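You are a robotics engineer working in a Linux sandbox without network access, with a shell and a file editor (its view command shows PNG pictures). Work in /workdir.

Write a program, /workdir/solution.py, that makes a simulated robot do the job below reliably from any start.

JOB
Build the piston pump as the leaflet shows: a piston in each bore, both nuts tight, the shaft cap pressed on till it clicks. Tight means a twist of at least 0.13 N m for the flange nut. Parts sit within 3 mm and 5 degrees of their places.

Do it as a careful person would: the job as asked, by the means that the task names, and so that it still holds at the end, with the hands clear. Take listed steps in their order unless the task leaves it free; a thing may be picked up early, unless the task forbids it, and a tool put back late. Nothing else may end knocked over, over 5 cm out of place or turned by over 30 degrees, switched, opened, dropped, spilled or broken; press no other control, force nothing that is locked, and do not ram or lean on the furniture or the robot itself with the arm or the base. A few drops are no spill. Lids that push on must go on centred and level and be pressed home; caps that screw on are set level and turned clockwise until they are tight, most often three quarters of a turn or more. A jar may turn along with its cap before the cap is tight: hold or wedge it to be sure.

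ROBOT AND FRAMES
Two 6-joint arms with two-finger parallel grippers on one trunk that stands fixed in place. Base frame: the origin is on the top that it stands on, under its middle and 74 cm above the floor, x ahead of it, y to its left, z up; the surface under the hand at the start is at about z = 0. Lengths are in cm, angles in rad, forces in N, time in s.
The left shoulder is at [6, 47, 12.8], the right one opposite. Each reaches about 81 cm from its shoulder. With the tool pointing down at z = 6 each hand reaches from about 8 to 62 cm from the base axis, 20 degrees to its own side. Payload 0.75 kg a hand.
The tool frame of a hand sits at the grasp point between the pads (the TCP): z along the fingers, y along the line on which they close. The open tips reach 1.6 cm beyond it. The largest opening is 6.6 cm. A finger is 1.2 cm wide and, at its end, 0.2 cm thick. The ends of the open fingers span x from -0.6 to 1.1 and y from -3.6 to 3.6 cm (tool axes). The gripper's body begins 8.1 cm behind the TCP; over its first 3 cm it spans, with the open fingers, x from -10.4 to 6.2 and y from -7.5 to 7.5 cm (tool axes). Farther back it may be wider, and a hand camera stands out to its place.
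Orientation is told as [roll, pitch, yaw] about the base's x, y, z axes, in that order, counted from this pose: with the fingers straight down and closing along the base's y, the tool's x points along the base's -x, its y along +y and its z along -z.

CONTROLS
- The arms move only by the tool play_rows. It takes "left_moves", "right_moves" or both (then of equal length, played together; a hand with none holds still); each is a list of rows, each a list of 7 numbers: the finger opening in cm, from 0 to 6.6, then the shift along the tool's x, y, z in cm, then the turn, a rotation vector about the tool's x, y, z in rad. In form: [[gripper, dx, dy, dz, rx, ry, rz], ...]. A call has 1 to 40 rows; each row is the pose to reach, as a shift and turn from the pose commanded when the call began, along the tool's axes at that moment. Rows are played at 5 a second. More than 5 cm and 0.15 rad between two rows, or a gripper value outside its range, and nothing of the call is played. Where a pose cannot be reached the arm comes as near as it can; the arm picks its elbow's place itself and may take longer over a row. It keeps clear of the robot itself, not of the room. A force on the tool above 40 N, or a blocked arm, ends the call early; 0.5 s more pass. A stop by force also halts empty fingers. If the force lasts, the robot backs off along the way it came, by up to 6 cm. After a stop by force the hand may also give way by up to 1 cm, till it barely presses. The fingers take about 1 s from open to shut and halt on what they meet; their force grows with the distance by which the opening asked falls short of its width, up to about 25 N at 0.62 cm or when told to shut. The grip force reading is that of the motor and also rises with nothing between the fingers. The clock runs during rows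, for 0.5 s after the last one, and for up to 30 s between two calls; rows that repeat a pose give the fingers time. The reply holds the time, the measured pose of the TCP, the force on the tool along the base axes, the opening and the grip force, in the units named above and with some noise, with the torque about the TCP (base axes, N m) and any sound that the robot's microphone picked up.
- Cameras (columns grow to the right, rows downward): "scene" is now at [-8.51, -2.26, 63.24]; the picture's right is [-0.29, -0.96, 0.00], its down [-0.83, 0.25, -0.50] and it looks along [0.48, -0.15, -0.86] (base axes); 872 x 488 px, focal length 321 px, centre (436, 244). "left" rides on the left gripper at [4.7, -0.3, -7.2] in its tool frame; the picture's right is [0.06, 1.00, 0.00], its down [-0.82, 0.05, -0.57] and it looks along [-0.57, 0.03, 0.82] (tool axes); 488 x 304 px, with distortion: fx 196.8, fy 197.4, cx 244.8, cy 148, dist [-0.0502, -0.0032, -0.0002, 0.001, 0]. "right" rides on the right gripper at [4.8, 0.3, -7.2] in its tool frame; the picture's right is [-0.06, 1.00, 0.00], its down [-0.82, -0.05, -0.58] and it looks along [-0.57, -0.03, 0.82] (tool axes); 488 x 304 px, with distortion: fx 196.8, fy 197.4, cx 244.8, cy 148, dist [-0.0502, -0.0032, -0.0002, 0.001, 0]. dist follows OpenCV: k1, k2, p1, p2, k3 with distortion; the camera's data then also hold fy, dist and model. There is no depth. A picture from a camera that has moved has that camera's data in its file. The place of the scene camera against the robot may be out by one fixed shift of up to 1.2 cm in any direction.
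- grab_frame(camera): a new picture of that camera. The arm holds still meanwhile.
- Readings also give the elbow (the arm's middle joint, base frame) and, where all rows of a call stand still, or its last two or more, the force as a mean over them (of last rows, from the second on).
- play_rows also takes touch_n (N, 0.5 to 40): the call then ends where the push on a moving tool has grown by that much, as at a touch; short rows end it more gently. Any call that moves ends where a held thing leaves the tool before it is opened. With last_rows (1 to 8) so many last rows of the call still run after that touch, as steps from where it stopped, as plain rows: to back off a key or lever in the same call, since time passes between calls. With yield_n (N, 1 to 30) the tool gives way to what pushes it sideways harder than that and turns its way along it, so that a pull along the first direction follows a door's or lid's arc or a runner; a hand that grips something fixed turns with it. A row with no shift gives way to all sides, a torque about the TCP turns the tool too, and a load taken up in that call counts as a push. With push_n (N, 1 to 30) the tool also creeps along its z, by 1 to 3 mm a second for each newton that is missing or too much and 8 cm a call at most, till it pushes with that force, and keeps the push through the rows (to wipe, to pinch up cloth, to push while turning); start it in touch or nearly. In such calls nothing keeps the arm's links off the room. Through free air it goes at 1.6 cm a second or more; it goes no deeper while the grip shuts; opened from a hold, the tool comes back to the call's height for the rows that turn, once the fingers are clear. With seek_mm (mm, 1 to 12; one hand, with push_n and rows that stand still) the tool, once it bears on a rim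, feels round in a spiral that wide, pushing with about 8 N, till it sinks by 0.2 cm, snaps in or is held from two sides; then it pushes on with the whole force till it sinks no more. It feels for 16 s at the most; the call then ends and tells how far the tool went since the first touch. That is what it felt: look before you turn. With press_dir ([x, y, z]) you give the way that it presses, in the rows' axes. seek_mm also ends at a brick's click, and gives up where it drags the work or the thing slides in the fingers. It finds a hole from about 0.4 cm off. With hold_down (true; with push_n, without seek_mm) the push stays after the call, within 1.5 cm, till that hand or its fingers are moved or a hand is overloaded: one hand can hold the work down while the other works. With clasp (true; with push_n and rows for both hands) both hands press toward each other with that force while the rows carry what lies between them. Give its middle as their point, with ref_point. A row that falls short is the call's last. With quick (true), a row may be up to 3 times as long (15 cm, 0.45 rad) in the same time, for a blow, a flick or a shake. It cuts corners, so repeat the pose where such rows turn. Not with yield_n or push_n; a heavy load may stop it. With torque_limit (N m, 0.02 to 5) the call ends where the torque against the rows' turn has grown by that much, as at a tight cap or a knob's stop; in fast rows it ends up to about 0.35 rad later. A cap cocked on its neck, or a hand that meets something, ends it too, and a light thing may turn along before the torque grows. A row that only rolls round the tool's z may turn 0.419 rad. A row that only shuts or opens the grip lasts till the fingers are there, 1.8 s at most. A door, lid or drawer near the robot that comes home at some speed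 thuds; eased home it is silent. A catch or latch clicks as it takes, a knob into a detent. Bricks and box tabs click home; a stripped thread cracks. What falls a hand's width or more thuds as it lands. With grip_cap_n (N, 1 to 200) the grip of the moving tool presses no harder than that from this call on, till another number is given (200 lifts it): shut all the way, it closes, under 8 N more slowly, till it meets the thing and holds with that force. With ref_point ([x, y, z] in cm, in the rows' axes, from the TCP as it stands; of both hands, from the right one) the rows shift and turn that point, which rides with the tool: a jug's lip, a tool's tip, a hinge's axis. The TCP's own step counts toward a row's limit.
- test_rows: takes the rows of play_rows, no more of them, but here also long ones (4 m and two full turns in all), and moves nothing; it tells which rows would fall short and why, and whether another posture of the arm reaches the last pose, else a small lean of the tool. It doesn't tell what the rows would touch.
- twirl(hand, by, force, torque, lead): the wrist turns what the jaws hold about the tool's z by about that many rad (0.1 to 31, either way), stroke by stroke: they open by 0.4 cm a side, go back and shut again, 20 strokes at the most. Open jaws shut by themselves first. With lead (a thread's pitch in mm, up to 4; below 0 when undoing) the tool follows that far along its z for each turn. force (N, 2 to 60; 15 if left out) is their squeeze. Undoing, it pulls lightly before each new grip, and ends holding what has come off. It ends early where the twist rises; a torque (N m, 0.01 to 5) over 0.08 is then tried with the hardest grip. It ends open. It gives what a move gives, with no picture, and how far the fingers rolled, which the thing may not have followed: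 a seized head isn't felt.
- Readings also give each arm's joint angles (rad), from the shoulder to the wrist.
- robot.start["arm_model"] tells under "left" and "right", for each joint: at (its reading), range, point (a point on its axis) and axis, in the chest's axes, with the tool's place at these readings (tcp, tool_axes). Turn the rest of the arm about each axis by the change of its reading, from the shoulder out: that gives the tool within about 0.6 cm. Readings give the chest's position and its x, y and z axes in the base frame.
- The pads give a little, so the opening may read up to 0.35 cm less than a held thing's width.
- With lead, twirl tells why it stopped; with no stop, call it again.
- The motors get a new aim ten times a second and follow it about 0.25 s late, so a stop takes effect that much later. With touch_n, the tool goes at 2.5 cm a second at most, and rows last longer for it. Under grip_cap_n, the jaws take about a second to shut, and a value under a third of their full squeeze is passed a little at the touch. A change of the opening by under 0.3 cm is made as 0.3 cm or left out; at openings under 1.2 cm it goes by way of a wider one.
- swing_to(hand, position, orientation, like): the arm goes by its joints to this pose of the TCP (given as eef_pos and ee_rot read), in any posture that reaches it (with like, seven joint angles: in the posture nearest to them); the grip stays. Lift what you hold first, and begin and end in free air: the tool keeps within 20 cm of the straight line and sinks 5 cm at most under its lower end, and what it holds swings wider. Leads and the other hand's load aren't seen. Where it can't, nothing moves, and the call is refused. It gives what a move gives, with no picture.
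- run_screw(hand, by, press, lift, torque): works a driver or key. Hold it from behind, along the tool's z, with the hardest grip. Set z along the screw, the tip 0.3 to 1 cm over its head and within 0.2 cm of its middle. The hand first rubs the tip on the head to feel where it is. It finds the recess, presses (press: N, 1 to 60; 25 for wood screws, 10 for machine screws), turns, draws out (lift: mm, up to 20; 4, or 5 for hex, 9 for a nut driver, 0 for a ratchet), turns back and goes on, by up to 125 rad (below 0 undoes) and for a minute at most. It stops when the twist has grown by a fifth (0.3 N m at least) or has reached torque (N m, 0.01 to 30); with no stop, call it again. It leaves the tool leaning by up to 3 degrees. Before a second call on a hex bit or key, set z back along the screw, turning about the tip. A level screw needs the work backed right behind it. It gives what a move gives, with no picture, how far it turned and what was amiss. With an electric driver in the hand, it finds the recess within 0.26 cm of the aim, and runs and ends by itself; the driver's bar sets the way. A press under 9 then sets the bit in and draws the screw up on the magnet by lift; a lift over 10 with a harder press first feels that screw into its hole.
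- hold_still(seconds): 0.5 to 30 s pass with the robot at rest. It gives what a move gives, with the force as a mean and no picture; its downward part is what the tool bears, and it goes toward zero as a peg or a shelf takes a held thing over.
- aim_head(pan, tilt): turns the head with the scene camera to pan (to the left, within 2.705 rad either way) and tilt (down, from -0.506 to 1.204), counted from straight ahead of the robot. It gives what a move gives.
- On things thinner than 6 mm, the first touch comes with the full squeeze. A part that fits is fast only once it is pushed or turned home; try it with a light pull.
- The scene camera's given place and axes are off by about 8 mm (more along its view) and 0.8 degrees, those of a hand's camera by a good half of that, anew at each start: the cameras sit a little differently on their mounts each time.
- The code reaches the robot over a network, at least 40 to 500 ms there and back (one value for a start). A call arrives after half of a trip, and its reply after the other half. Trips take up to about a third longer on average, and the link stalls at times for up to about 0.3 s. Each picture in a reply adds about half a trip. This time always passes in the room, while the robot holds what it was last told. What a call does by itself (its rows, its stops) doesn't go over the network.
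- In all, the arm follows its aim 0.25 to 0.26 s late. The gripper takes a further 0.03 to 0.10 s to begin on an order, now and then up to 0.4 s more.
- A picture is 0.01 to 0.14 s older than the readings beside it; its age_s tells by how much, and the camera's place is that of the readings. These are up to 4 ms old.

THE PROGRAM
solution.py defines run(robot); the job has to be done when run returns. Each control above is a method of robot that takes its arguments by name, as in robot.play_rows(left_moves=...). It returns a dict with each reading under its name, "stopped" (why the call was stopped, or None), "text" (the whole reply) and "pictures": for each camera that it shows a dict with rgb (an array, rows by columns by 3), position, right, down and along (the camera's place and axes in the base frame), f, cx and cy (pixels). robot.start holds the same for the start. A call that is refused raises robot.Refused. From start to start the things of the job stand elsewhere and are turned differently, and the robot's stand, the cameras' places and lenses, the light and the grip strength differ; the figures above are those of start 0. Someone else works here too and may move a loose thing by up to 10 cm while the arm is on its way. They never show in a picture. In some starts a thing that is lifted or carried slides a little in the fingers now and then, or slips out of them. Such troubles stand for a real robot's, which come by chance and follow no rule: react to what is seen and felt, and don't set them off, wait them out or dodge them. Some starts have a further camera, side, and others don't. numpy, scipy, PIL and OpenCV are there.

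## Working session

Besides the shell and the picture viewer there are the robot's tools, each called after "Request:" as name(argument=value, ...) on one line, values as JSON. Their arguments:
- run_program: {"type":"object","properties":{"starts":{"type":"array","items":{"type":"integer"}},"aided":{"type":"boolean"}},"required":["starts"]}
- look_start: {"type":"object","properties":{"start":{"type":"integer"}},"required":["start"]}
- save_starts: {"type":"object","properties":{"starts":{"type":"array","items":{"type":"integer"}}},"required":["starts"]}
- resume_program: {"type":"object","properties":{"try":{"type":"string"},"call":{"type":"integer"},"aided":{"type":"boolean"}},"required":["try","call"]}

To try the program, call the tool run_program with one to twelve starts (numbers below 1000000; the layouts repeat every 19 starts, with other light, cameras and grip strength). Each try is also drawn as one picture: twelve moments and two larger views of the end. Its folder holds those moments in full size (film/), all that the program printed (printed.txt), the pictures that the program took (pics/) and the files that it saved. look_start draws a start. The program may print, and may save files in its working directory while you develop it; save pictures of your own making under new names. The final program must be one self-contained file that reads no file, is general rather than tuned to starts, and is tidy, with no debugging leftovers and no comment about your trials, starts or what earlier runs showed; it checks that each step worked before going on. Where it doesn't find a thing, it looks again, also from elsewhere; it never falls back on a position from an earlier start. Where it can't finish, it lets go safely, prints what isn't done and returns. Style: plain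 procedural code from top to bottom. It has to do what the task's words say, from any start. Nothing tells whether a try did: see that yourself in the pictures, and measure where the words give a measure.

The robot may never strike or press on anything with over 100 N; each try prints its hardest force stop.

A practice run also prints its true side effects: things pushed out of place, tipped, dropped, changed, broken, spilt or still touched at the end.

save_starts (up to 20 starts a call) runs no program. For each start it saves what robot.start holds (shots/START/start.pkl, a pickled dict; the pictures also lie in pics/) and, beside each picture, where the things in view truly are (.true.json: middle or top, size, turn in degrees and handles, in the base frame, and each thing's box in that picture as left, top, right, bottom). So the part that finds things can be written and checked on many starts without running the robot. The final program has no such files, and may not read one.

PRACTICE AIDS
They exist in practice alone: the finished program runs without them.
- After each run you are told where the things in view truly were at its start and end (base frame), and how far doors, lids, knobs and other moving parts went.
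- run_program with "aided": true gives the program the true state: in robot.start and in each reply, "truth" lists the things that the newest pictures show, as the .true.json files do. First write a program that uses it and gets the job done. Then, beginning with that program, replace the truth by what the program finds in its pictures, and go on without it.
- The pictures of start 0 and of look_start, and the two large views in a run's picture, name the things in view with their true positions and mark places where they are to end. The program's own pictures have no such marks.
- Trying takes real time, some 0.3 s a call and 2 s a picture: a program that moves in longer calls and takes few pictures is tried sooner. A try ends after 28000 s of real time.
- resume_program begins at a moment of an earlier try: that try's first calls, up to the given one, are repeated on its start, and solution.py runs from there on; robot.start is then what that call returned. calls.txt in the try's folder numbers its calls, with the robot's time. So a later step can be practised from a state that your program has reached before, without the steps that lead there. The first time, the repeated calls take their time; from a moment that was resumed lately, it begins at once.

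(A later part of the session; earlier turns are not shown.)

View /tmp/m1.png

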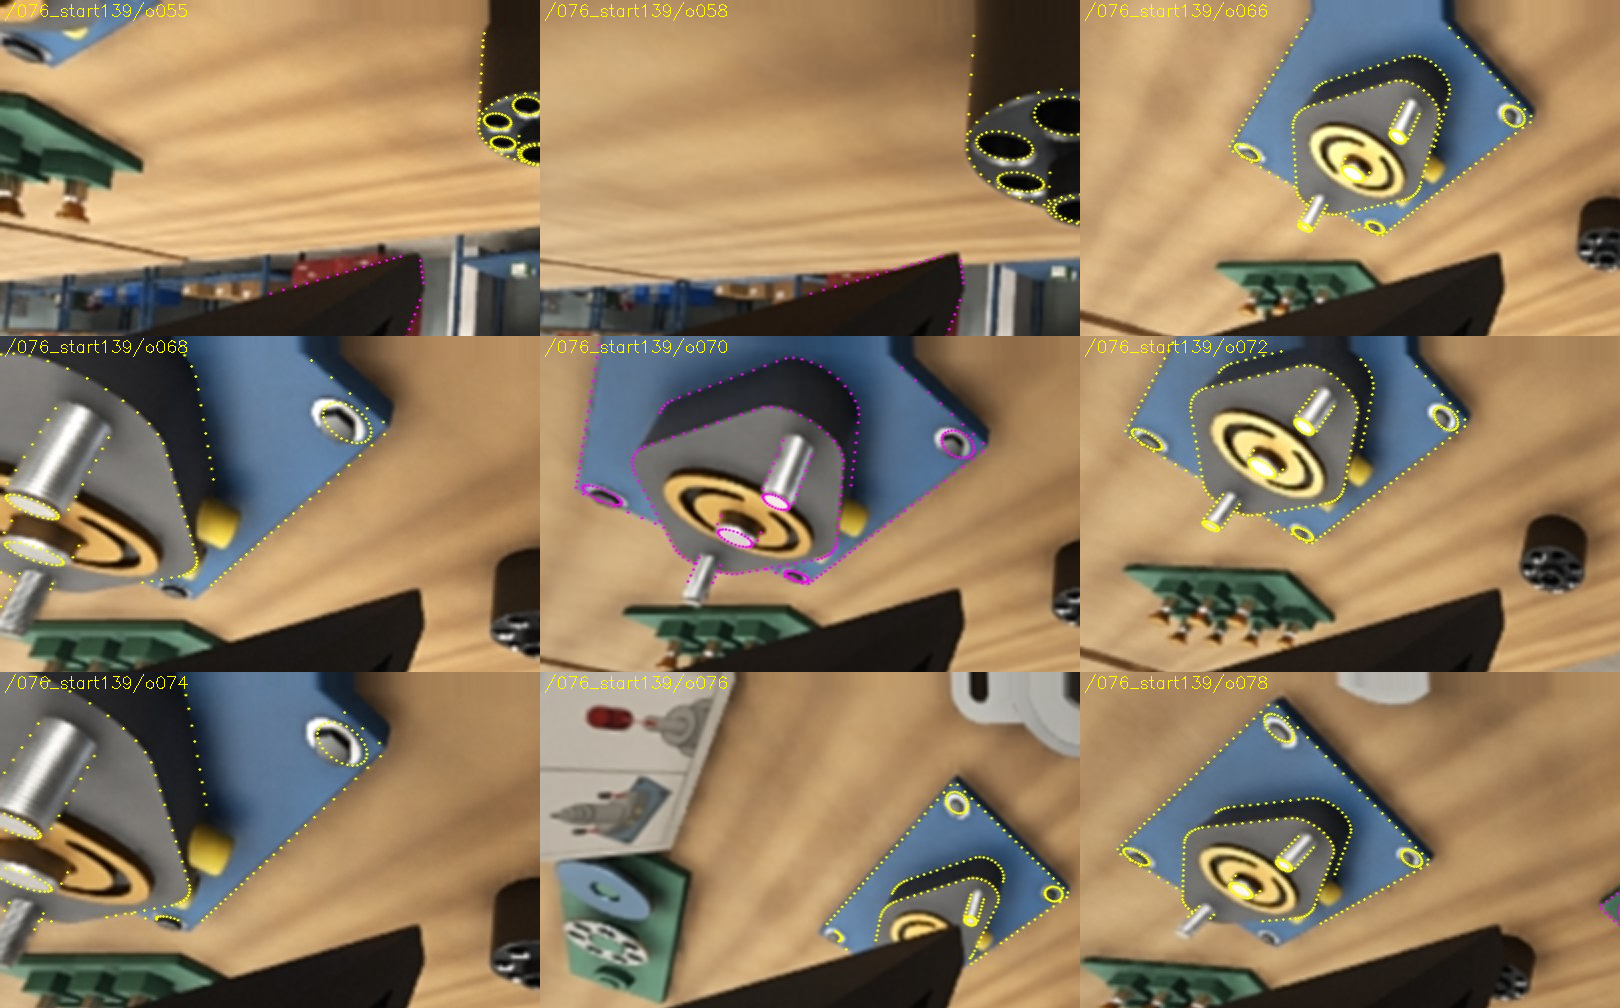

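```bash
cd /workdir/dev; cat lib.py; cat src/e_plan.py
```

```text
import glob,pickle,types,sys,time,json
exec(compile(''.join(open(f).read() for f in sorted(glob.glob('/workdir/dev/src/*.py'))),'src','exec'))
np.set_printoptions(precision=3,suppress=True,linewidth=220)
def overlay(view,names,S=3,col=((255,0,255),(0,255,255),(0,255,0),(0,0,255),(255,255,0))):
    im=cv2.resize(np.clip(view['image'],0,255).astype(np.uint8),None,fx=S,fy=S,interpolation=cv2.INTER_CUBIC)[...,::-1].copy()
    for k,n in enumerate(names):
        e,_=visible_edges(view,n)
        for u in project(view,moved(inv(pose_of(view['camera']))@pose_of(n),e[:,:3])): cv2.circle(im,tuple(np.round(((u+.5)*S-.5)*16).astype(int).tolist()),int(5*S+2),col[k%len(col)],-1,cv2.LINE_AA,4)
    return im
def sheet(ims,cols,f):
    ims=ims+[0*ims[0]]*(-len(ims)%cols); cv2.imwrite(f,np.vstack([np.hstack(ims[k:k+cols]) for k in range(0,len(ims),cols)]))
def reset(start):
    ARMS.clear(); BODIES.clear(); STATE.clear(); begin(types.SimpleNamespace(start=start))
_S={}
def states(run):
    if run not in _S: _S.clear(); _S[run]=pickle.load(open('/workdir/runs/%s/states.pkl'%run,'rb'))
    return _S[run]
def st(run,n):
    hand,chain,blob,pic=states(run)[n]; a,b,s=pickle.loads(blob)
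    for D,d in((ARMS,a),(BODIES,b),(STATE,s)): D.clear(); D.update(d)
    STATE.setdefault('leads',[]); return view_of(hand,pic)
def crop(view,im,name,size=300,S=3,z=None):
    p=moved(inv(pose_of(view['camera']))@pose_of(name),np.array([0,0,part_of(name).height/2 if z is None else z])); u=(project(view,p)*S).astype(int)
    im=cv2.copyMakeBorder(im,size,size,size,size,0); u=np.clip(u,0,np.array(im.shape[1::-1])-2*size)+size
    return im[u[1]-size//2:u[1]+size//2,u[0]-size//2:u[0]+size//2].copy()
def label(im,t): cv2.putText(im,t,(3,14),0,0.45,(0,255,255),1); return im
def sup_overlay(view,name,pose,S=6,edges=None):
    e=visible_edges(view,name)[0] if edges is None else edges
    px,nm,_=linearised(view,e,pose); off,cl=nearest_edges(view,px,nm,1.5); w=cl*np.exp(-(off/0.9)**2)
    im=cv2.resize(np.clip(view['image']*1.25,0,255).astype(np.uint8),None,fx=S,fy=S,interpolation=cv2.INTER_CUBIC)[...,::-1].copy()
    for u,x in zip(px,w): cv2.circle(im,tuple(np.round(((u+.5)*S-.5)*16).astype(int).tolist()),30,(255*(1-x),255*x,255*(1-x)),-1,cv2.LINE_AA,4)
    return im
def ckload(run,tag):
    a,b,s=pickle.loads(pickle.load(open('/workdir/runs/%s/ck.pkl'%run,'rb'))[tag][1])
    for D,d in((ARMS,a),(BODIES,b),(STATE,s)): D.clear(); D.update(d)
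# ---------------------------------------------------------------- planning grips and ways

TIP = np.array([0.37, 0, 1.63])
TILTS = (0, 0.15, 0.3, 0.45, 0.6)
FAR_TILTS = (*TILTS, 0.75, 0.9)
NEAR_TILTS = (0, 0.15, -0.15, 0.3, -0.3, 0.45, -0.45)
RIGHTING_TILTS = (-0.7, 0.85, -0.85, 1.0)
SPINS = np.arange(ROUND) * TURN / ROUND
SAFE_HEIGHT = 12.5


def hull_points(opening):
    """Points all over the gripper, in the tool's frame."""
    points = [grid(np.linspace(-3, 3, 5), np.linspace(-7.5, 7.5, 13), (-8.1, -11)),
              grid((-10.8, -8, -5.5), (-2.5, 0, 2.5), (-10.2, -12.5, -15)), grid((6.6, 4), (-1.5, 1.5), (-7.2, -10)),
              grid((-3, 3), (-3, 3), (-14, -17, -20, -23))]
    for back in (0, 0.5, 1, 1.7, 2.5, 3.3, 4.2, 5.2, 6.2, 7.4, 8.6):
        across = np.linspace(max(-0.122 - 0.366 * back, -2.5), 0.875 + 0.197 * back, 3 + int(back / 2))
        for side in (1, -1):
            points.append(grid(across, side * (opening / 2 + np.array([0.1 * back, 0.21 + 0.44 * back])), (TIP[2] - back,)))
    return np.vstack(points)


def held_points(hand):
    name = ARMS[hand]['held']
    return moved(BODIES[name]['pose'], edges_of(name, np.array([99, 0, 0]))[::3, :3])


def obstacles(without=()):
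    """The solids of all things that stand in the room, with the table and the robot's own column and feet."""
    names = [name for name in BODIES if name not in without and BODIES[name]['parent'] not in HANDS]
    fixed = solid([(0, 0, 1, 0)]) + rod(5.5, 0, 3) + rod(3.5, 0, 70, -1)
    for arm in ARMS.values():
        fixed += rod(10.5, 0, 5, *arm['shoulder'][:2]) + rod(7.5, 0, 17, *arm['shoulder'][:2])
    return np.concatenate([pieces_of(fixed, 'solid'), solids_of(names, np.eye(4))])


def clearance(points, solids):
    middle = points.mean(0)
    near = (solids[..., :3] @ middle - solids[..., 3]).max(1) < norm(points - middle, axis=1).max() + 4
    solids = solids[near].astype(np.float32)
    gaps = points.astype(np.float32) @ solids[..., :3].reshape(-1, 3).T - solids[..., 3].ravel()
    return gaps.reshape(len(points), -1, FACES).max(2).min(initial=4)


def arm_clearance(hand, q):
    """How far the forearm stays from the leaflet, the only thing that is tall enough to be in its way."""
    if 'leaflet' not in BODIES:
        return 4
    points = links(hand, q)[1]
    return clearance(np.linspace(points[2], points[3], 8), solids_of(['leaflet'], np.eye(4)) + (0, 0, 0, 3))


def is_lying(pose):
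    return lean_of(pose) > 1


def grip_on(name, source, spin, tilt):
    """The tool's pose in the frame of the part that it grips. The fingertips stay off the table."""
    pinch, depth = part_of(name).pinch, part_of(name).depth
    if is_lying(source):
        depth = 0.4
    elif source[2, 3] < 1 or not BODIES[name]['parent']:
        depth = min(depth, pinch - 0.08)
    if kind_of(name) == 'nut':
        spin, pinch = spin + TURN / 12, pinch + 0.3 * abs(tilt) * (not is_lying(source))
    return tool_pose((0, 0, pinch), spin, tilt) @ frame((0, 0, depth) - TIP)


def crowding(hand, tool):
    """By how many cm the hand is nearer to its own shoulder than the robot allows. Its wide side needs more room, and
    low down so do fingers that point outward."""
    outward = np.array([*polar(1, bearing_from(hand, tool[:3, 3])), 0])
    wide, pointing, low = abs(outward @ tool[:3, 1]), outward @ tool[:3, 2], np.clip((9 - tool[2, 3]) / 5, 0, 1)
    needed = 12.8 + 3.7 * wide + low * (1.5 + 1.6 * wide + max(22 * pointing, 5.5 * pointing))
    return max(0, needed - range_from(hand, tool[:3, 3]))


def awkwardness(hand, tool, rise, points, solids, slant=0.1):
    """The cost of working at a pose and straight above it: infinite if it is out of reach, if something is in the way or
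    if the jaws slant too much. A pose at which something has just gone wrong costs more."""
    postures = [motor_angles(hand, raised(tool, height)) for height in (0, rise)]
    if not all(in_range(q, 0.06) for q in postures) or abs(tool[2, 1]) > slant:
        return np.inf
    gap = min(clearance(moved(raised(tool, height), points), solids) for height in (0, rise / 2, rise))
    cramped = clearance(moved(tool, points[points[:, 2] < -2]), solids)
    if gap < -0.05 or min(arm_clearance(hand, q) for q in postures) < 0.5:
        return np.inf
    failures = sum(norm(twist(inv(tool) @ other) * (0.1, 0.1, 0.1, 1, 1, 1)) < 0.4 for other in STATE['shunned'])
    return (4 * max(0, 0.5 - gap) + 2 * max(0, 1.5 - cramped) + 3 * max(0, 1.0 - postures[1][2]) + 6 * crowding(hand, tool)
            + 0.15 * postures[0][5] ** 2 + 0.3 * abs(postures[0][3]) + 1.5 * failures)


def strain(name, hand, tool):
    """By how many cm a heavy part is too far out for the shoulder to raise it with ease."""
    return max(0, range_from(hand, moved(tool, np.array([0, 0, -11]))) - 52) * (name in ('barrel', 'housing'))


def easiest(choices, rise, opening, without, slant=0.1):
    """Of several lists of tool poses, the one that is easiest for one of the hands, with that hand."""
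    solids, points = obstacles(without), hull_points(opening)
    costs = [(max(awkwardness(hand, tool, rise, points, solids, slant) + 8 * abs(tool[2, 1]) for tool in tools)
              + 4 * lean_of(tools[0] @ POINTING_DOWN) + 0.5 * (hand != STATE['busy']), hand, tools)
             for hand in HANDS for tools in choices]
    cost, hand, tools = min(costs, key=lambda choice: choice[0])
    if cost == np.inf:
        raise Mishap(without[0])
    return hand, tools


def plan_move(name, source, seat):
    """The best way to take a part from a pose to a seat: the cost, the hand, the grip and the part's turn on the seat."""
    part, goal, rise = part_of(name), raised(seat_pose(seat), seat.release), headroom(name, seat) - seat.release + 2.6
    solids, points = obstacles([name]), hull_points(part.opening)
    lift = max(4, part.height - part.pinch + 3.3)
    turns = np.subtract.outer(np.arange(ROUND), np.arange(ROUND)) % (ROUND // part.symmetry)
    # A nut is best held by its flats, and the housing so that its ears do not hide the base from the camera.
    likings = {'nut': np.where(np.arange(ROUND) % 7, 2.5, 0), 'housing': 0.8 * np.abs(np.cos(SPINS))}
    liking = likings.get(None if is_lying(source) else kind_of(name), 0 * SPINS)
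    best = np.inf, None, None, None
    near = min(range_from(hand, source[:3, 3]) for hand in HANDS) < 18
    for tilt in RIGHTING_TILTS if is_lying(source) else NEAR_TILTS if near else TILTS if seat.carrier else FAR_TILTS:
        # Tilted backward, the camera looks down along a slim part and can no longer tell where its foot is.
        tilting = abs(tilt) * (2 if tilt > 0 or is_lying(source) else 12 if kind_of(name) in SLIM else 3)
        for hand in HANDS if best[0] > tilting else ():
            grips = [grip_on(name, source, spin, tilt) for spin in SPINS]
            taking = liking + [awkwardness(hand, source @ grip, lift, points, solids) + 0.4 * strain(name, hand, source @ grip)
                               for grip in grips]
            if min(taking) < best[0]:
                putting = [awkwardness(hand, goal @ grip, rise, points, solids) + 0.3 * strain(name, hand, goal @ grip) ** 2
                           if strain(name, hand, goal @ grip) < 3.5 else np.inf for grip in grips]
                costs = np.where((turns == 0) | (kind_of(name) == 'nut'), np.add.outer(taking, putting), np.inf) + tilting
                take, put = np.unravel_index(costs.argmin(), costs.shape)
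                if costs[take, put] < best[0]:
                    best = costs[take, put], hand, grips[take], upright(yaw=SPINS[put] - SPINS[take])
    return best


def within_reach(hand, tool):
    """Joint angles for a pose; where it is too far or too high, with the fingers tilted away from the shoulder."""
    across = np.array([*polar(1, bearing_from(hand, tool[:3, 3]) - TURN / 4), 0])
    for tilt in np.arange(0, 1.2, 0.05):
        q = motor_angles(hand, frame(tool[:3, 3], across * tilt) @ frame(-tool[:3, 3]) @ tool)
        if in_range(q, 0.08):
            break
    return np.clip(q, LOWEST + 0.08, HIGHEST - 0.08)


def through(postures):
    legs = [np.linspace(a, b, 2 + int(np.abs(b - a).max() / 0.04))[1:] for a, b in zip(postures, postures[1:])]
    return np.vstack([postures[0], *legs])


def way_to(hand, tool):
    """The lowest way to a pose that is clear of everything. A long way also passes over all that may have been moved."""
    arm = ARMS[hand]
    points, solids = hull_points(max(arm['opening'], arm['width'])), obstacles()
    if arm['held']:
        points = np.vstack([points, held_points(hand)])
    ends = pose_of(hand), tool
    lowest = 0 if norm((ends[0] - tool)[:2, 3]) < 5 else SAFE_HEIGHT + moved(tool, np.zeros(3))[2] - moved(tool, points)[:, 2].min()
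    ways = []
    for height in [lowest] + [height for height in (12, 16, 20, 25, 31, 38, 45) if height > lowest]:
        for pull in (0, 0.35):
            vias = []
            for end in ends:
                inward = (arm['shoulder'] - end[:3, 3]) * (1, 1, 0) * pull * (range_from(hand, end[:3, 3]) > 34)
                high = raised(end, max(0, height - end[2, 3]))
                vias.append([within_reach(hand, high), within_reach(hand, frame(inward) @ high)])
            path = through([arm['q'], *vias[0], *vias[1][::-1], within_reach(hand, tool)])
            tools = [true_tool(hand, q) for q in path]
            away = [min(norm(pose[:3, 3] - end[:3, 3]) for end in ends) for pose in tools]
            spare = min(min(clearance(moved(pose, points), solids), arm_clearance(hand, q)) - min(2.0, 0.3 * distance)
                        for pose, q, distance in zip(tools, path, away))
            if spare > 0:
                return path
            ways.append((spare, path))
    return max(ways, key=lambda way: way[0])[1]


def travel(hand, tool):
    """Goes from one pose in free air to another, after the other arm has made room."""
    arm, other = ARMS[hand], HANDS[hand == 'left']
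    if STATE['busy'] == other:
        park(other)
    STATE['busy'] = hand
    for _ in range(3):
        get_in_step(hand)
        path = way_to(hand, tool)
        follow(hand, timed(hand, path, 3.0))
        short = norm((true_tool(hand, path[-1]) - pose_of(hand))[:3, 3])
        if short < 1.8:
            return
        arm['in step'] = False
        slide(hand, raised(pose_of(hand), 2))
    if short > 5:
        raise Stuck(f'the {hand} arm is blocked')


def heave(hand):
    """Raises a part that is too heavy for the shoulder so far out: the elbow lifts it and the wrist draws it in first."""
    arm = ARMS[hand]
    for _ in range(24):
        q = arm['command'].copy()
        q[[1, 2, 4]] = arm['q'][1] - 0.09, max(0.35, 1.75 - 1.6 * arm['q'][1]), min(q[4] + 0.22, 2.08)
        send(hand, np.linspace(arm['command'], q, 5)[1:])
        if arm['q'][1] < 0.55:
            break
    arm['in step'] = False


def park(hand):
    travel(hand, tool_pose(ARMS[hand]['shoulder'] * (1, 1, 0) + (26, 0, 36), 0))
    STATE['busy'] = None


# ---------------------------------------------------------------- fine moves
# Small moves stick and jerk. A dive from above, with shoulder, elbow and wrist all sliding, misses its aim by much the
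# same amount each time, so the miss is learned and trimmed away. After a dive the arm creeps on downward, smoothly.

def miss(hand, goal, point):
    """How far a point that rides with the tool is from where the goal would have it."""
    return moved(goal, point) - moved(pose_of(hand), point)


def lift_angles(hand, q, point):
    """The change of the joints that lifts a point of the tool straight up by 1 cm."""
    tool, points, axes = links(hand, q)
    motion = np.cross(axes, moved(tool, point) - points)
    change = np.array([0, -0.6, -1, 0, 0, 0])
    change[[0, 4]] = np.linalg.solve(motion[[0, 4], :2].T, -(change @ motion)[:2])
    return change / (change @ motion)[2]


def use_trim(hand, *place):
    """Goes on with the trim that was learned at this place."""
    arm = ARMS[hand]
    arm['trim'] = arm['trims'].setdefault(place, {'angles': np.zeros(6), 'dives': 0})
    arm['trim']['dives'] = min(arm['trim']['dives'], 2)


def dive(hand, goal, point, height=2.2, learn=True):
    """Comes down onto a pose from this height above it."""
    get_in_step(hand)
    arm, end = ARMS[hand], motor_angles(hand, goal)
    trim, lift = arm['trim'], lift_angles(hand, end, point)
    way = np.where(np.abs(lift) > 0.001, np.sign(lift), 0).astype(int)
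    up, down = leads(hand, end)[[1 + way, 1 - way], np.arange(6)] + trim['angles']
    top = end + height * lift
    rising = timed(hand, straight(hand, pose_of(hand), true_tool(hand, top)), 1.3)
    falling = np.linspace(top, end, 2 + int(max(1, height / 0.8)))
    send(hand, [*(rising + up), top + up, *(falling + down)])
    if learn and arm['in step']:
        trim['dives'] += 1
        trim['angles'] = np.clip(trim['angles'] + (end - arm['q']) / min(trim['dives'], 3), -0.03, 0.03)


def line_up(hand, goal, point, tolerance, height=2.2):
    """Dives onto a pose again and again until a point of the tool is where it should be."""
    for attempt in range(7):
        dive(hand, goal, point, height)
        if norm(miss(hand, goal, point) * (1, 1, 0.5)) < tolerance * (1 + attempt / 5):
            return True
    return False


def lower(hand, goal, speed=0.6):
    """Goes on straight down to a pose."""
    return follow(hand, timed(hand, straight(hand, pose_of(hand), goal), speed), ARMS[hand]['trim']['angles'])


def push_down(hand, goal, point, overshoot):
    """Goes down to a pose in steps and makes up for the arm's lag. The soft arm pushes with some 9 N for each cm that
    it is asked to go beyond what stops it, so the overshoot limits the force. Gives the height that is left."""
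    aside, lag, stalls, height, clicks = np.zeros(3), 0, 0, -miss(hand, goal, point)[2], STATE['clicks']
    for _ in range(30):
        wanted = max(0, height - 0.8)
        depth = min(overshoot, height - wanted + lag)
        reply = lower(hand, frame(aside) @ raised(goal, height - depth), 0.4)
        off = miss(hand, goal, point)
        gained, height = height + off[2], -off[2]
        stalls = stalls + 1 if gained < 0.05 else 0
        if height < 0.03 or stalls and depth == overshoot or stalls > 2 and height < 0.3:
            break
        if reply['stopped'] or STATE['clicks'] > clicks:
            break
        aside = np.clip(aside + 0.6 * off * (gained > 0.1), -0.3, 0.3) * (1, 1, 0)
        lag = np.clip(lag + 0.6 * (height - wanted) + 0.2 * (wanted == 0), 0, overshoot)
    return height


def ease(hand):
    """Takes the push off a part. Otherwise the hand would spring down as it opens."""
    lower(hand, raised(pose_of(hand), -0.08))


def sway(hand, goal, point):
    """Swings the arm to either side while the wrist draws a point in or out to its aim, so that a ring which bears
    lightly on a rim can find its way in."""
    arm, rows = ARMS[hand], np.arange(1, 23)
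    swing = 0.16 / range_from(hand, goal[:3, 3]) + LEAD[1, 0]
    bend = -miss(hand, goal, point)[:2] @ polar(1, bearing_from(hand, goal[:3, 3])) / 21.6
    lead = (arm['command'] - arm['q'])[4]
    bend += np.sign(bend) * max(0, LEAD[1, 4] - np.sign(bend) * lead) * (abs(bend) > 0.002)
    commands = np.tile(arm['command'], (len(rows), 1))
    commands[:, 0] += swing * np.interp(rows, (0, 5, 15, 22), (0, 1, -1, 0.4))
    commands[:, 4] += bend * np.minimum(1, rows / 5)
    send(hand, commands)


def wait(seconds):
    return note(STATE['robot'].hold_still(seconds=seconds))
```

```bash
cd /workdir/dev; cat src/a_geometry.py | head -250
```

```text
"""Assembles the piston pump with two arms and their hand cameras.

Every thing has an edge model. Fitting these models to the pictures feeds one Kalman filter, which holds the poses
of the things together with the errors of the arms and cameras. Lengths are in cm, angles in rad.
"""
from collections import namedtuple

import cv2
import numpy as np
from scipy.spatial.transform import Rotation

HANDS = ('left', 'right')
ARMS = {}
BODIES = {}
STATE = {}
TURN = 2 * np.pi
inv = np.linalg.inv
norm = np.linalg.norm


class Mishap(Exception):
    """The part that it names is not where it should be, and has to be found again."""


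class Stuck(Exception):
    """The job cannot go on."""


# ---------------------------------------------------------------- poses

def frame(position=(0, 0, 0), rotation=(0, 0, 0)):
    pose = np.eye(4)
    pose[:3, :3] = cv2.Rodrigues(np.array(rotation, float))[0]
    pose[:3, 3] = position
    return pose


def upright(x=0.0, y=0.0, z=0.0, yaw=0.0):
    return frame((x, y, z), (0, 0, yaw))


def raised(pose, height):
    return upright(z=height) @ pose


def twist(pose):
    return np.r_[pose[:3, 3], Rotation.from_matrix(pose[:3, :3]).as_rotvec()]


def adjoint(pose):
    turn = pose[:3, :3]
    return np.block([[turn, np.cross(pose[:3, 3], turn.T).T], [np.zeros((3, 3)), turn]])


def moved(pose, points):
    return points @ pose[:3, :3].T + pose[:3, 3]


def carried(pose, edges):
    return np.c_[moved(pose, edges[:, :3]), edges[:, 3:] @ pose[:3, :3].T]


def yaw_of(pose):
    return np.arctan2(pose[1, 0], pose[0, 0])


def lean_of(pose):
    return np.arccos(np.clip(pose[2, 2], -1, 1))


def levelled(pose):
    return upright(*pose[:3, 3], yaw_of(pose))


def wrapped(angle, period=TURN):
    return (angle + period / 2) % period - period / 2


def grid(xs, ys, zs):
    return np.stack(np.meshgrid(xs, ys, zs), -1).reshape(-1, 3)


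def polar(radius, angle):
    return radius * np.cos(angle), radius * np.sin(angle)


# ---------------------------------------------------------------- shapes
# A shape is a list of pieces: ('edge', points with tangents), ('wall', an upright cylinder whose outline depends
# on the view) and ('solid', the faces of a convex volume, which hides edges and is kept clear of).

FACES = 22


def ring(radius, z, x=0.0, y=0.0, start=0.0, end=TURN):
    count = int(np.clip(max(radius, 1.3) * (end - start) / 0.3, 6, 44))
    angle = start + (end - start) * (np.arange(count) + 0.5) / count
    cos, sin = np.cos(angle), np.sin(angle)
    return [('edge', np.c_[x + radius * cos, y + radius * sin, z + 0 * cos, -sin, cos, 0 * cos])]


def line(first, last, spacing=0.6):
    first, span = np.array(first, float), np.subtract(last, first)
    count = int(np.clip(norm(span) / spacing, 3, 28))
    share = (np.arange(count)[:, None] + 0.5) / count
    return [('edge', np.c_[first + share * span, np.tile(span / norm(span), (count, 1))])]


def outline(corners, z):
    return [piece for k in range(len(corners)) for piece in line((*corners[k - 1], z), (*corners[k], z))]


def solid(faces):
    faces = np.array(faces, float)
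    return [('solid', np.resize(faces / norm(faces[:, :3], axis=1, keepdims=True), (FACES, 4)))]


def prism(angles, reaches, bottom, top, x=0.0, y=0.0):
    cos, sin = np.cos(angles), np.sin(angles)
    return solid([*np.c_[cos, sin, 0 * cos, reaches + x * cos + y * sin], (0, 0, 1, top), (0, 0, -1, -bottom)])


def cuboid(length, width, bottom, top, x=0.0, y=0.0):
    return prism(np.arange(4) * TURN / 4, np.array([length, width, length, width]) / 2, bottom, top, x, y)


def block(length, width, bottom, top, x=0.0, y=0.0):
    corners = [(x + a * length / 2, y + b * width / 2) for a, b in ((-1, -1), (1, -1), (1, 1), (-1, 1))]
    return outline(corners, top) + cuboid(length, width, bottom, top, x, y)


def rod(radius, bottom, top, x=0.0, y=0.0):
    return [('wall', (x, y, radius, bottom, top))] + prism(np.arange(20) * TURN / 20, radius * 0.99, bottom, top, x, y)


def disc(radius, bottom, top, x=0.0, y=0.0):
    return rod(radius, bottom, top, x, y) + ring(radius, top, x, y) + ring(radius, bottom, x, y)


def washer(inner, outer, height):
    """A disc that can be seen through: its solid is made of eight wedges."""
    flanks = np.array([np.pi, -0.26, 0, 0.26, TURN * 5 / 16, -TURN * 5 / 16])
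    wedges = [prism(k * TURN / 8 + flanks, np.array([-inner, *[0.99 * outer] * 3, 0, 0]), 0, height) for k in range(8)]
    return sum(wedges, [piece for piece in disc(outer, 0, height) if piece[0] != 'solid']) + ring(inner, height)


def seven_holes(radius, z):
    return [piece for k in range(7) for piece in ring(radius, z, *polar(BORE_CIRCLE, k * TURN / 7))]


def kidney(first, last, z):
    return (ring(BORE_CIRCLE - 0.265, z, start=first, end=last) + ring(BORE_CIRCLE + 0.265, z, start=first, end=last)
            + ring(0.265, z, *polar(BORE_CIRCLE, first), first - np.pi, first)
            + ring(0.265, z, *polar(BORE_CIRCLE, last), last, last + np.pi))


def flange(bottom, top):
    bend = np.arccos((4.0 - 1.6) / STUD)
    pieces = []
    for z in (bottom, top):
        for side, base in ((1, 0.0), (-1, np.pi)):
            pieces += ring(1.6, z, side * STUD, 0, base - bend, base + bend)
            pieces += ring(4.0, z, 0, 0, base + bend, base + np.pi - bend)
            for flank in (base + bend, base - bend):
                x, y = polar(1.6, flank)
                pieces += line((*polar(4.0, flank), z), (side * STUD + x, y, z))
    half = np.array([-bend, -0.8, -0.4, 0, 0.4, 0.8, bend, 1.45, 1.69])
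    angles = np.r_[half, half + np.pi]
    return pieces + prism(angles, np.maximum(4.0, STUD * np.abs(np.cos(angles)) + 1.6) - 0.03, bottom, top)


def fingers(opening):
    pieces = []
    for side in (1, -1):
        y = opening / 2
        pieces += line((0.915, side * (y + 0.299), 1.4), (1.505, side * (y + 1.616), -1.6), 0.22)
        pieces += line((0.0, side * (y - 0.009), 1.628), (0.75, side * (y + 0.007), 1.66), 0.15)
        pieces += line((-0.195, side * (y + 0.019), 1.4), (-2.318, side * (y + 0.605), -4.4), 0.22)
        pieces += solid([(0, 0, 1, 1.6), (0, 0, -1, 7.0), (1, 0, 0.197, 1.17), (-1, 0, 0.366, 0.69),
                         (0, -side, -0.101, -y - 0.18), (0, side, 0.439, y + 0.89)])
        pieces += cuboid(2.6, 2.5, -7.0, -2.6, 1.3, side * (y + 1.7))
    return pieces


STUD = 6.8
BORE_CIRCLE = 2.1
PISTON_SOCKETS = [(-6, -2), (-2, -2), (2, -2), (6, -2), (-4, 2), (0, 2), (4, 2)]
HEXAGON = [polar(0.98, (k + 0.5) * TURN / 6) for k in range(6)]
SHAPES = {
    'base': block(22, 12, 0, 1.2) + flange(1.2, 4.0) + rod(0.79, 4.0, 5.5) + ring(0.66, 5.6)
    + [piece for x in (-1, 1) for piece in rod(0.49, 4.0, 6.9, x * STUD) + ring(0.41, 7.0, x * STUD)
       + cuboid(1.5, 2.0, 1.2, 2.8, x * 2.1, -4.2) + ring(0.75, 1.3, x * 10, 5) + ring(0.75, 1.3, x * 10, -5)],
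    'plate rack': block(25, 8, 0, 1.2) + [piece for x in (-8.5, 0, 8.5) for piece in rod(1.3, 1.2, 2.4, x)[1:]],
    'piston rack': block(17, 8.4, 0, 1.2) + [piece for at in PISTON_SOCKETS for piece in block(2.4, 2.4, 1.2, 3, *at)],
    'shaft rack': block(16, 9, 0, 1.2) + block(3.2, 3.2, 1.2, 4, 5.5, 2.2),
    'valve plate': disc(2.88, 0, 0.6) + ring(0.91, 0.6) + kidney(0.35, np.pi - 0.35, 0.6) + kidney(0.35 - np.pi, -0.35, 0.6),
    'barrel': disc(2.88, 0, 3.97) + rod(1.0, 4, 5) + ring(1.0, 5) + ring(0.87, 5) + seven_holes(0.6, 3.97),
    'collar': disc(1.49, 0, 0.9) + rod(1.25, 0.9, 1.4) + ring(1.25, 1.4) + ring(1.09, 1.4),
    'retainer': washer(1.325, 2.88, 0.4) + seven_holes(0.61, 0.4),
    'piston': disc(0.79, 4.27, 4.7) + rod(0.52, 3.5, 4.27) + ring(0.48, 3.45) + disc(0.545, 0.03, 3.04),
    'shaft': rod(0.79, 0.1, 10.7) + ring(0.72, 10.78) + ring(0.75, 0.05),
    'thrust plate': disc(2.88, 0, 0.6) + ring(0.91, 0.6),
    'bearing': disc(1.74, 0, 1.1) + ring(0.87, 1.1) + ring(1.12, 1.1) + ring(1.43, 1.1),
    'housing': flange(0, 1.2) + disc(3.58, 1.2, 7.8) + disc(2.39, 7.8, 9.8) + ring(0.95, 9.8)
    + ring(0.54, 1.2, STUD) + ring(0.54, 1.2, -STUD),
    'nut': rod(1.09, 0, 0.2) + ring(1.09, 0.2) + ring(0.5, 1.4) + prism(np.arange(6) * TURN / 6, 0.84, 0, 1.4)
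    + outline(HEXAGON, 1.4) + [piece for corner in HEXAGON for piece in line((*corner, 0.3), (*corner, 1.3))],
    'cap': disc(1.09, 0, 1.9),
    'leaflet': [piece for x in (-21, 21) for piece in line((x, 0, 0), (x, 15.3, 26.4), 1.5)]
    + line((-21, 0, 0.1), (21, 0, 0.1), 1.5) + line((-21, 15.3, 26.4), (21, 15.3, 26.4), 1.5)
    + solid([(1, 0, 0, 21), (-1, 0, 0, 21), (0, 0, -1, 0), (0, 0, 1, 26.5), (0, -26.4, 15.3, 0), (0, 26.5, 3.7, 511)]),
}
# The flanks of lying steel mirror the table, so that it looks slimmer than it is.
SLIM = {'piston': rod(0.33, 0.03, 3.1) + ring(0.33, 0.03) + rod(0.5, 3.5, 4.27) + rod(0.76, 4.27, 4.7) + ring(0.76, 4.7),
        'shaft': disc(0.47, 0.1, 10.7)}
RACKS = {
    'plate rack': {'valve plate': (-8.5, 0, 2.4), 'retainer': (0, 0, 2.4), 'thrust plate': (8.5, 0, 2.4)},
    'piston rack': {f'piston {k + 1}': (*at, 1.2) for k, at in enumerate(PISTON_SOCKETS)},
    'shaft rack': {'collar': (-5.5, 2.2, 1.2), 'bearing': (0, 2.0, 1.2), 'shaft': (5.5, 2.2, 1.2),
                   'nut 1': (-5.5, -2.6, 1.2), 'nut 2': (-0.5, -2.6, 1.2), 'cap': (4.5, -2.8, 1.2)},
}
# A part's width between the pads, the height at which they pinch it, how far the fingertips reach past that, the
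# opening to come with, its own height, and how many turned poses of it look the same.
Part = namedtuple('Part', 'width pinch depth opening height symmetry')
ROUND = 42
PARTS = {'valve plate': Part(5.76, 0.35, 0.25, 6.6, 0.6, 2), 'barrel': Part(5.76, 3.1, 0.9, 6.6, 5.0, 7),
         'collar': Part(2.98, 0.6, 0.35, 4.0, 1.4, ROUND), 'retainer': Part(5.76, 0.2, 0.4, 6.6, 0.4, 7),
         'piston': Part(1.38, 4.48, 1.25, 3.0, 4.7, ROUND), 'shaft': Part(1.58, 7.4, 1.1, 2.8, 10.8, ROUND),
         'thrust plate': Part(5.76, 0.3, 0.4, 6.6, 0.6, ROUND), 'bearing': Part(3.48, 0.65, 0.4, 4.5, 1.1, ROUND),
         'housing': Part(4.78, 9.0, 0.8, 6.2, 9.8, 2), 'nut': Part(1.68, 0.9, 0.5, 2.8, 1.4, 6),
         'cap': Part(2.18, 1.3, 0.7, 3.2, 1.9, ROUND)}


def kind_of(name):
    return name.rstrip(' 1234567')


def part_of(name):
    return PARTS[kind_of(name)]


def pieces_of(shape, kind):
    return [data for sort, data in shape if sort == kind]
```

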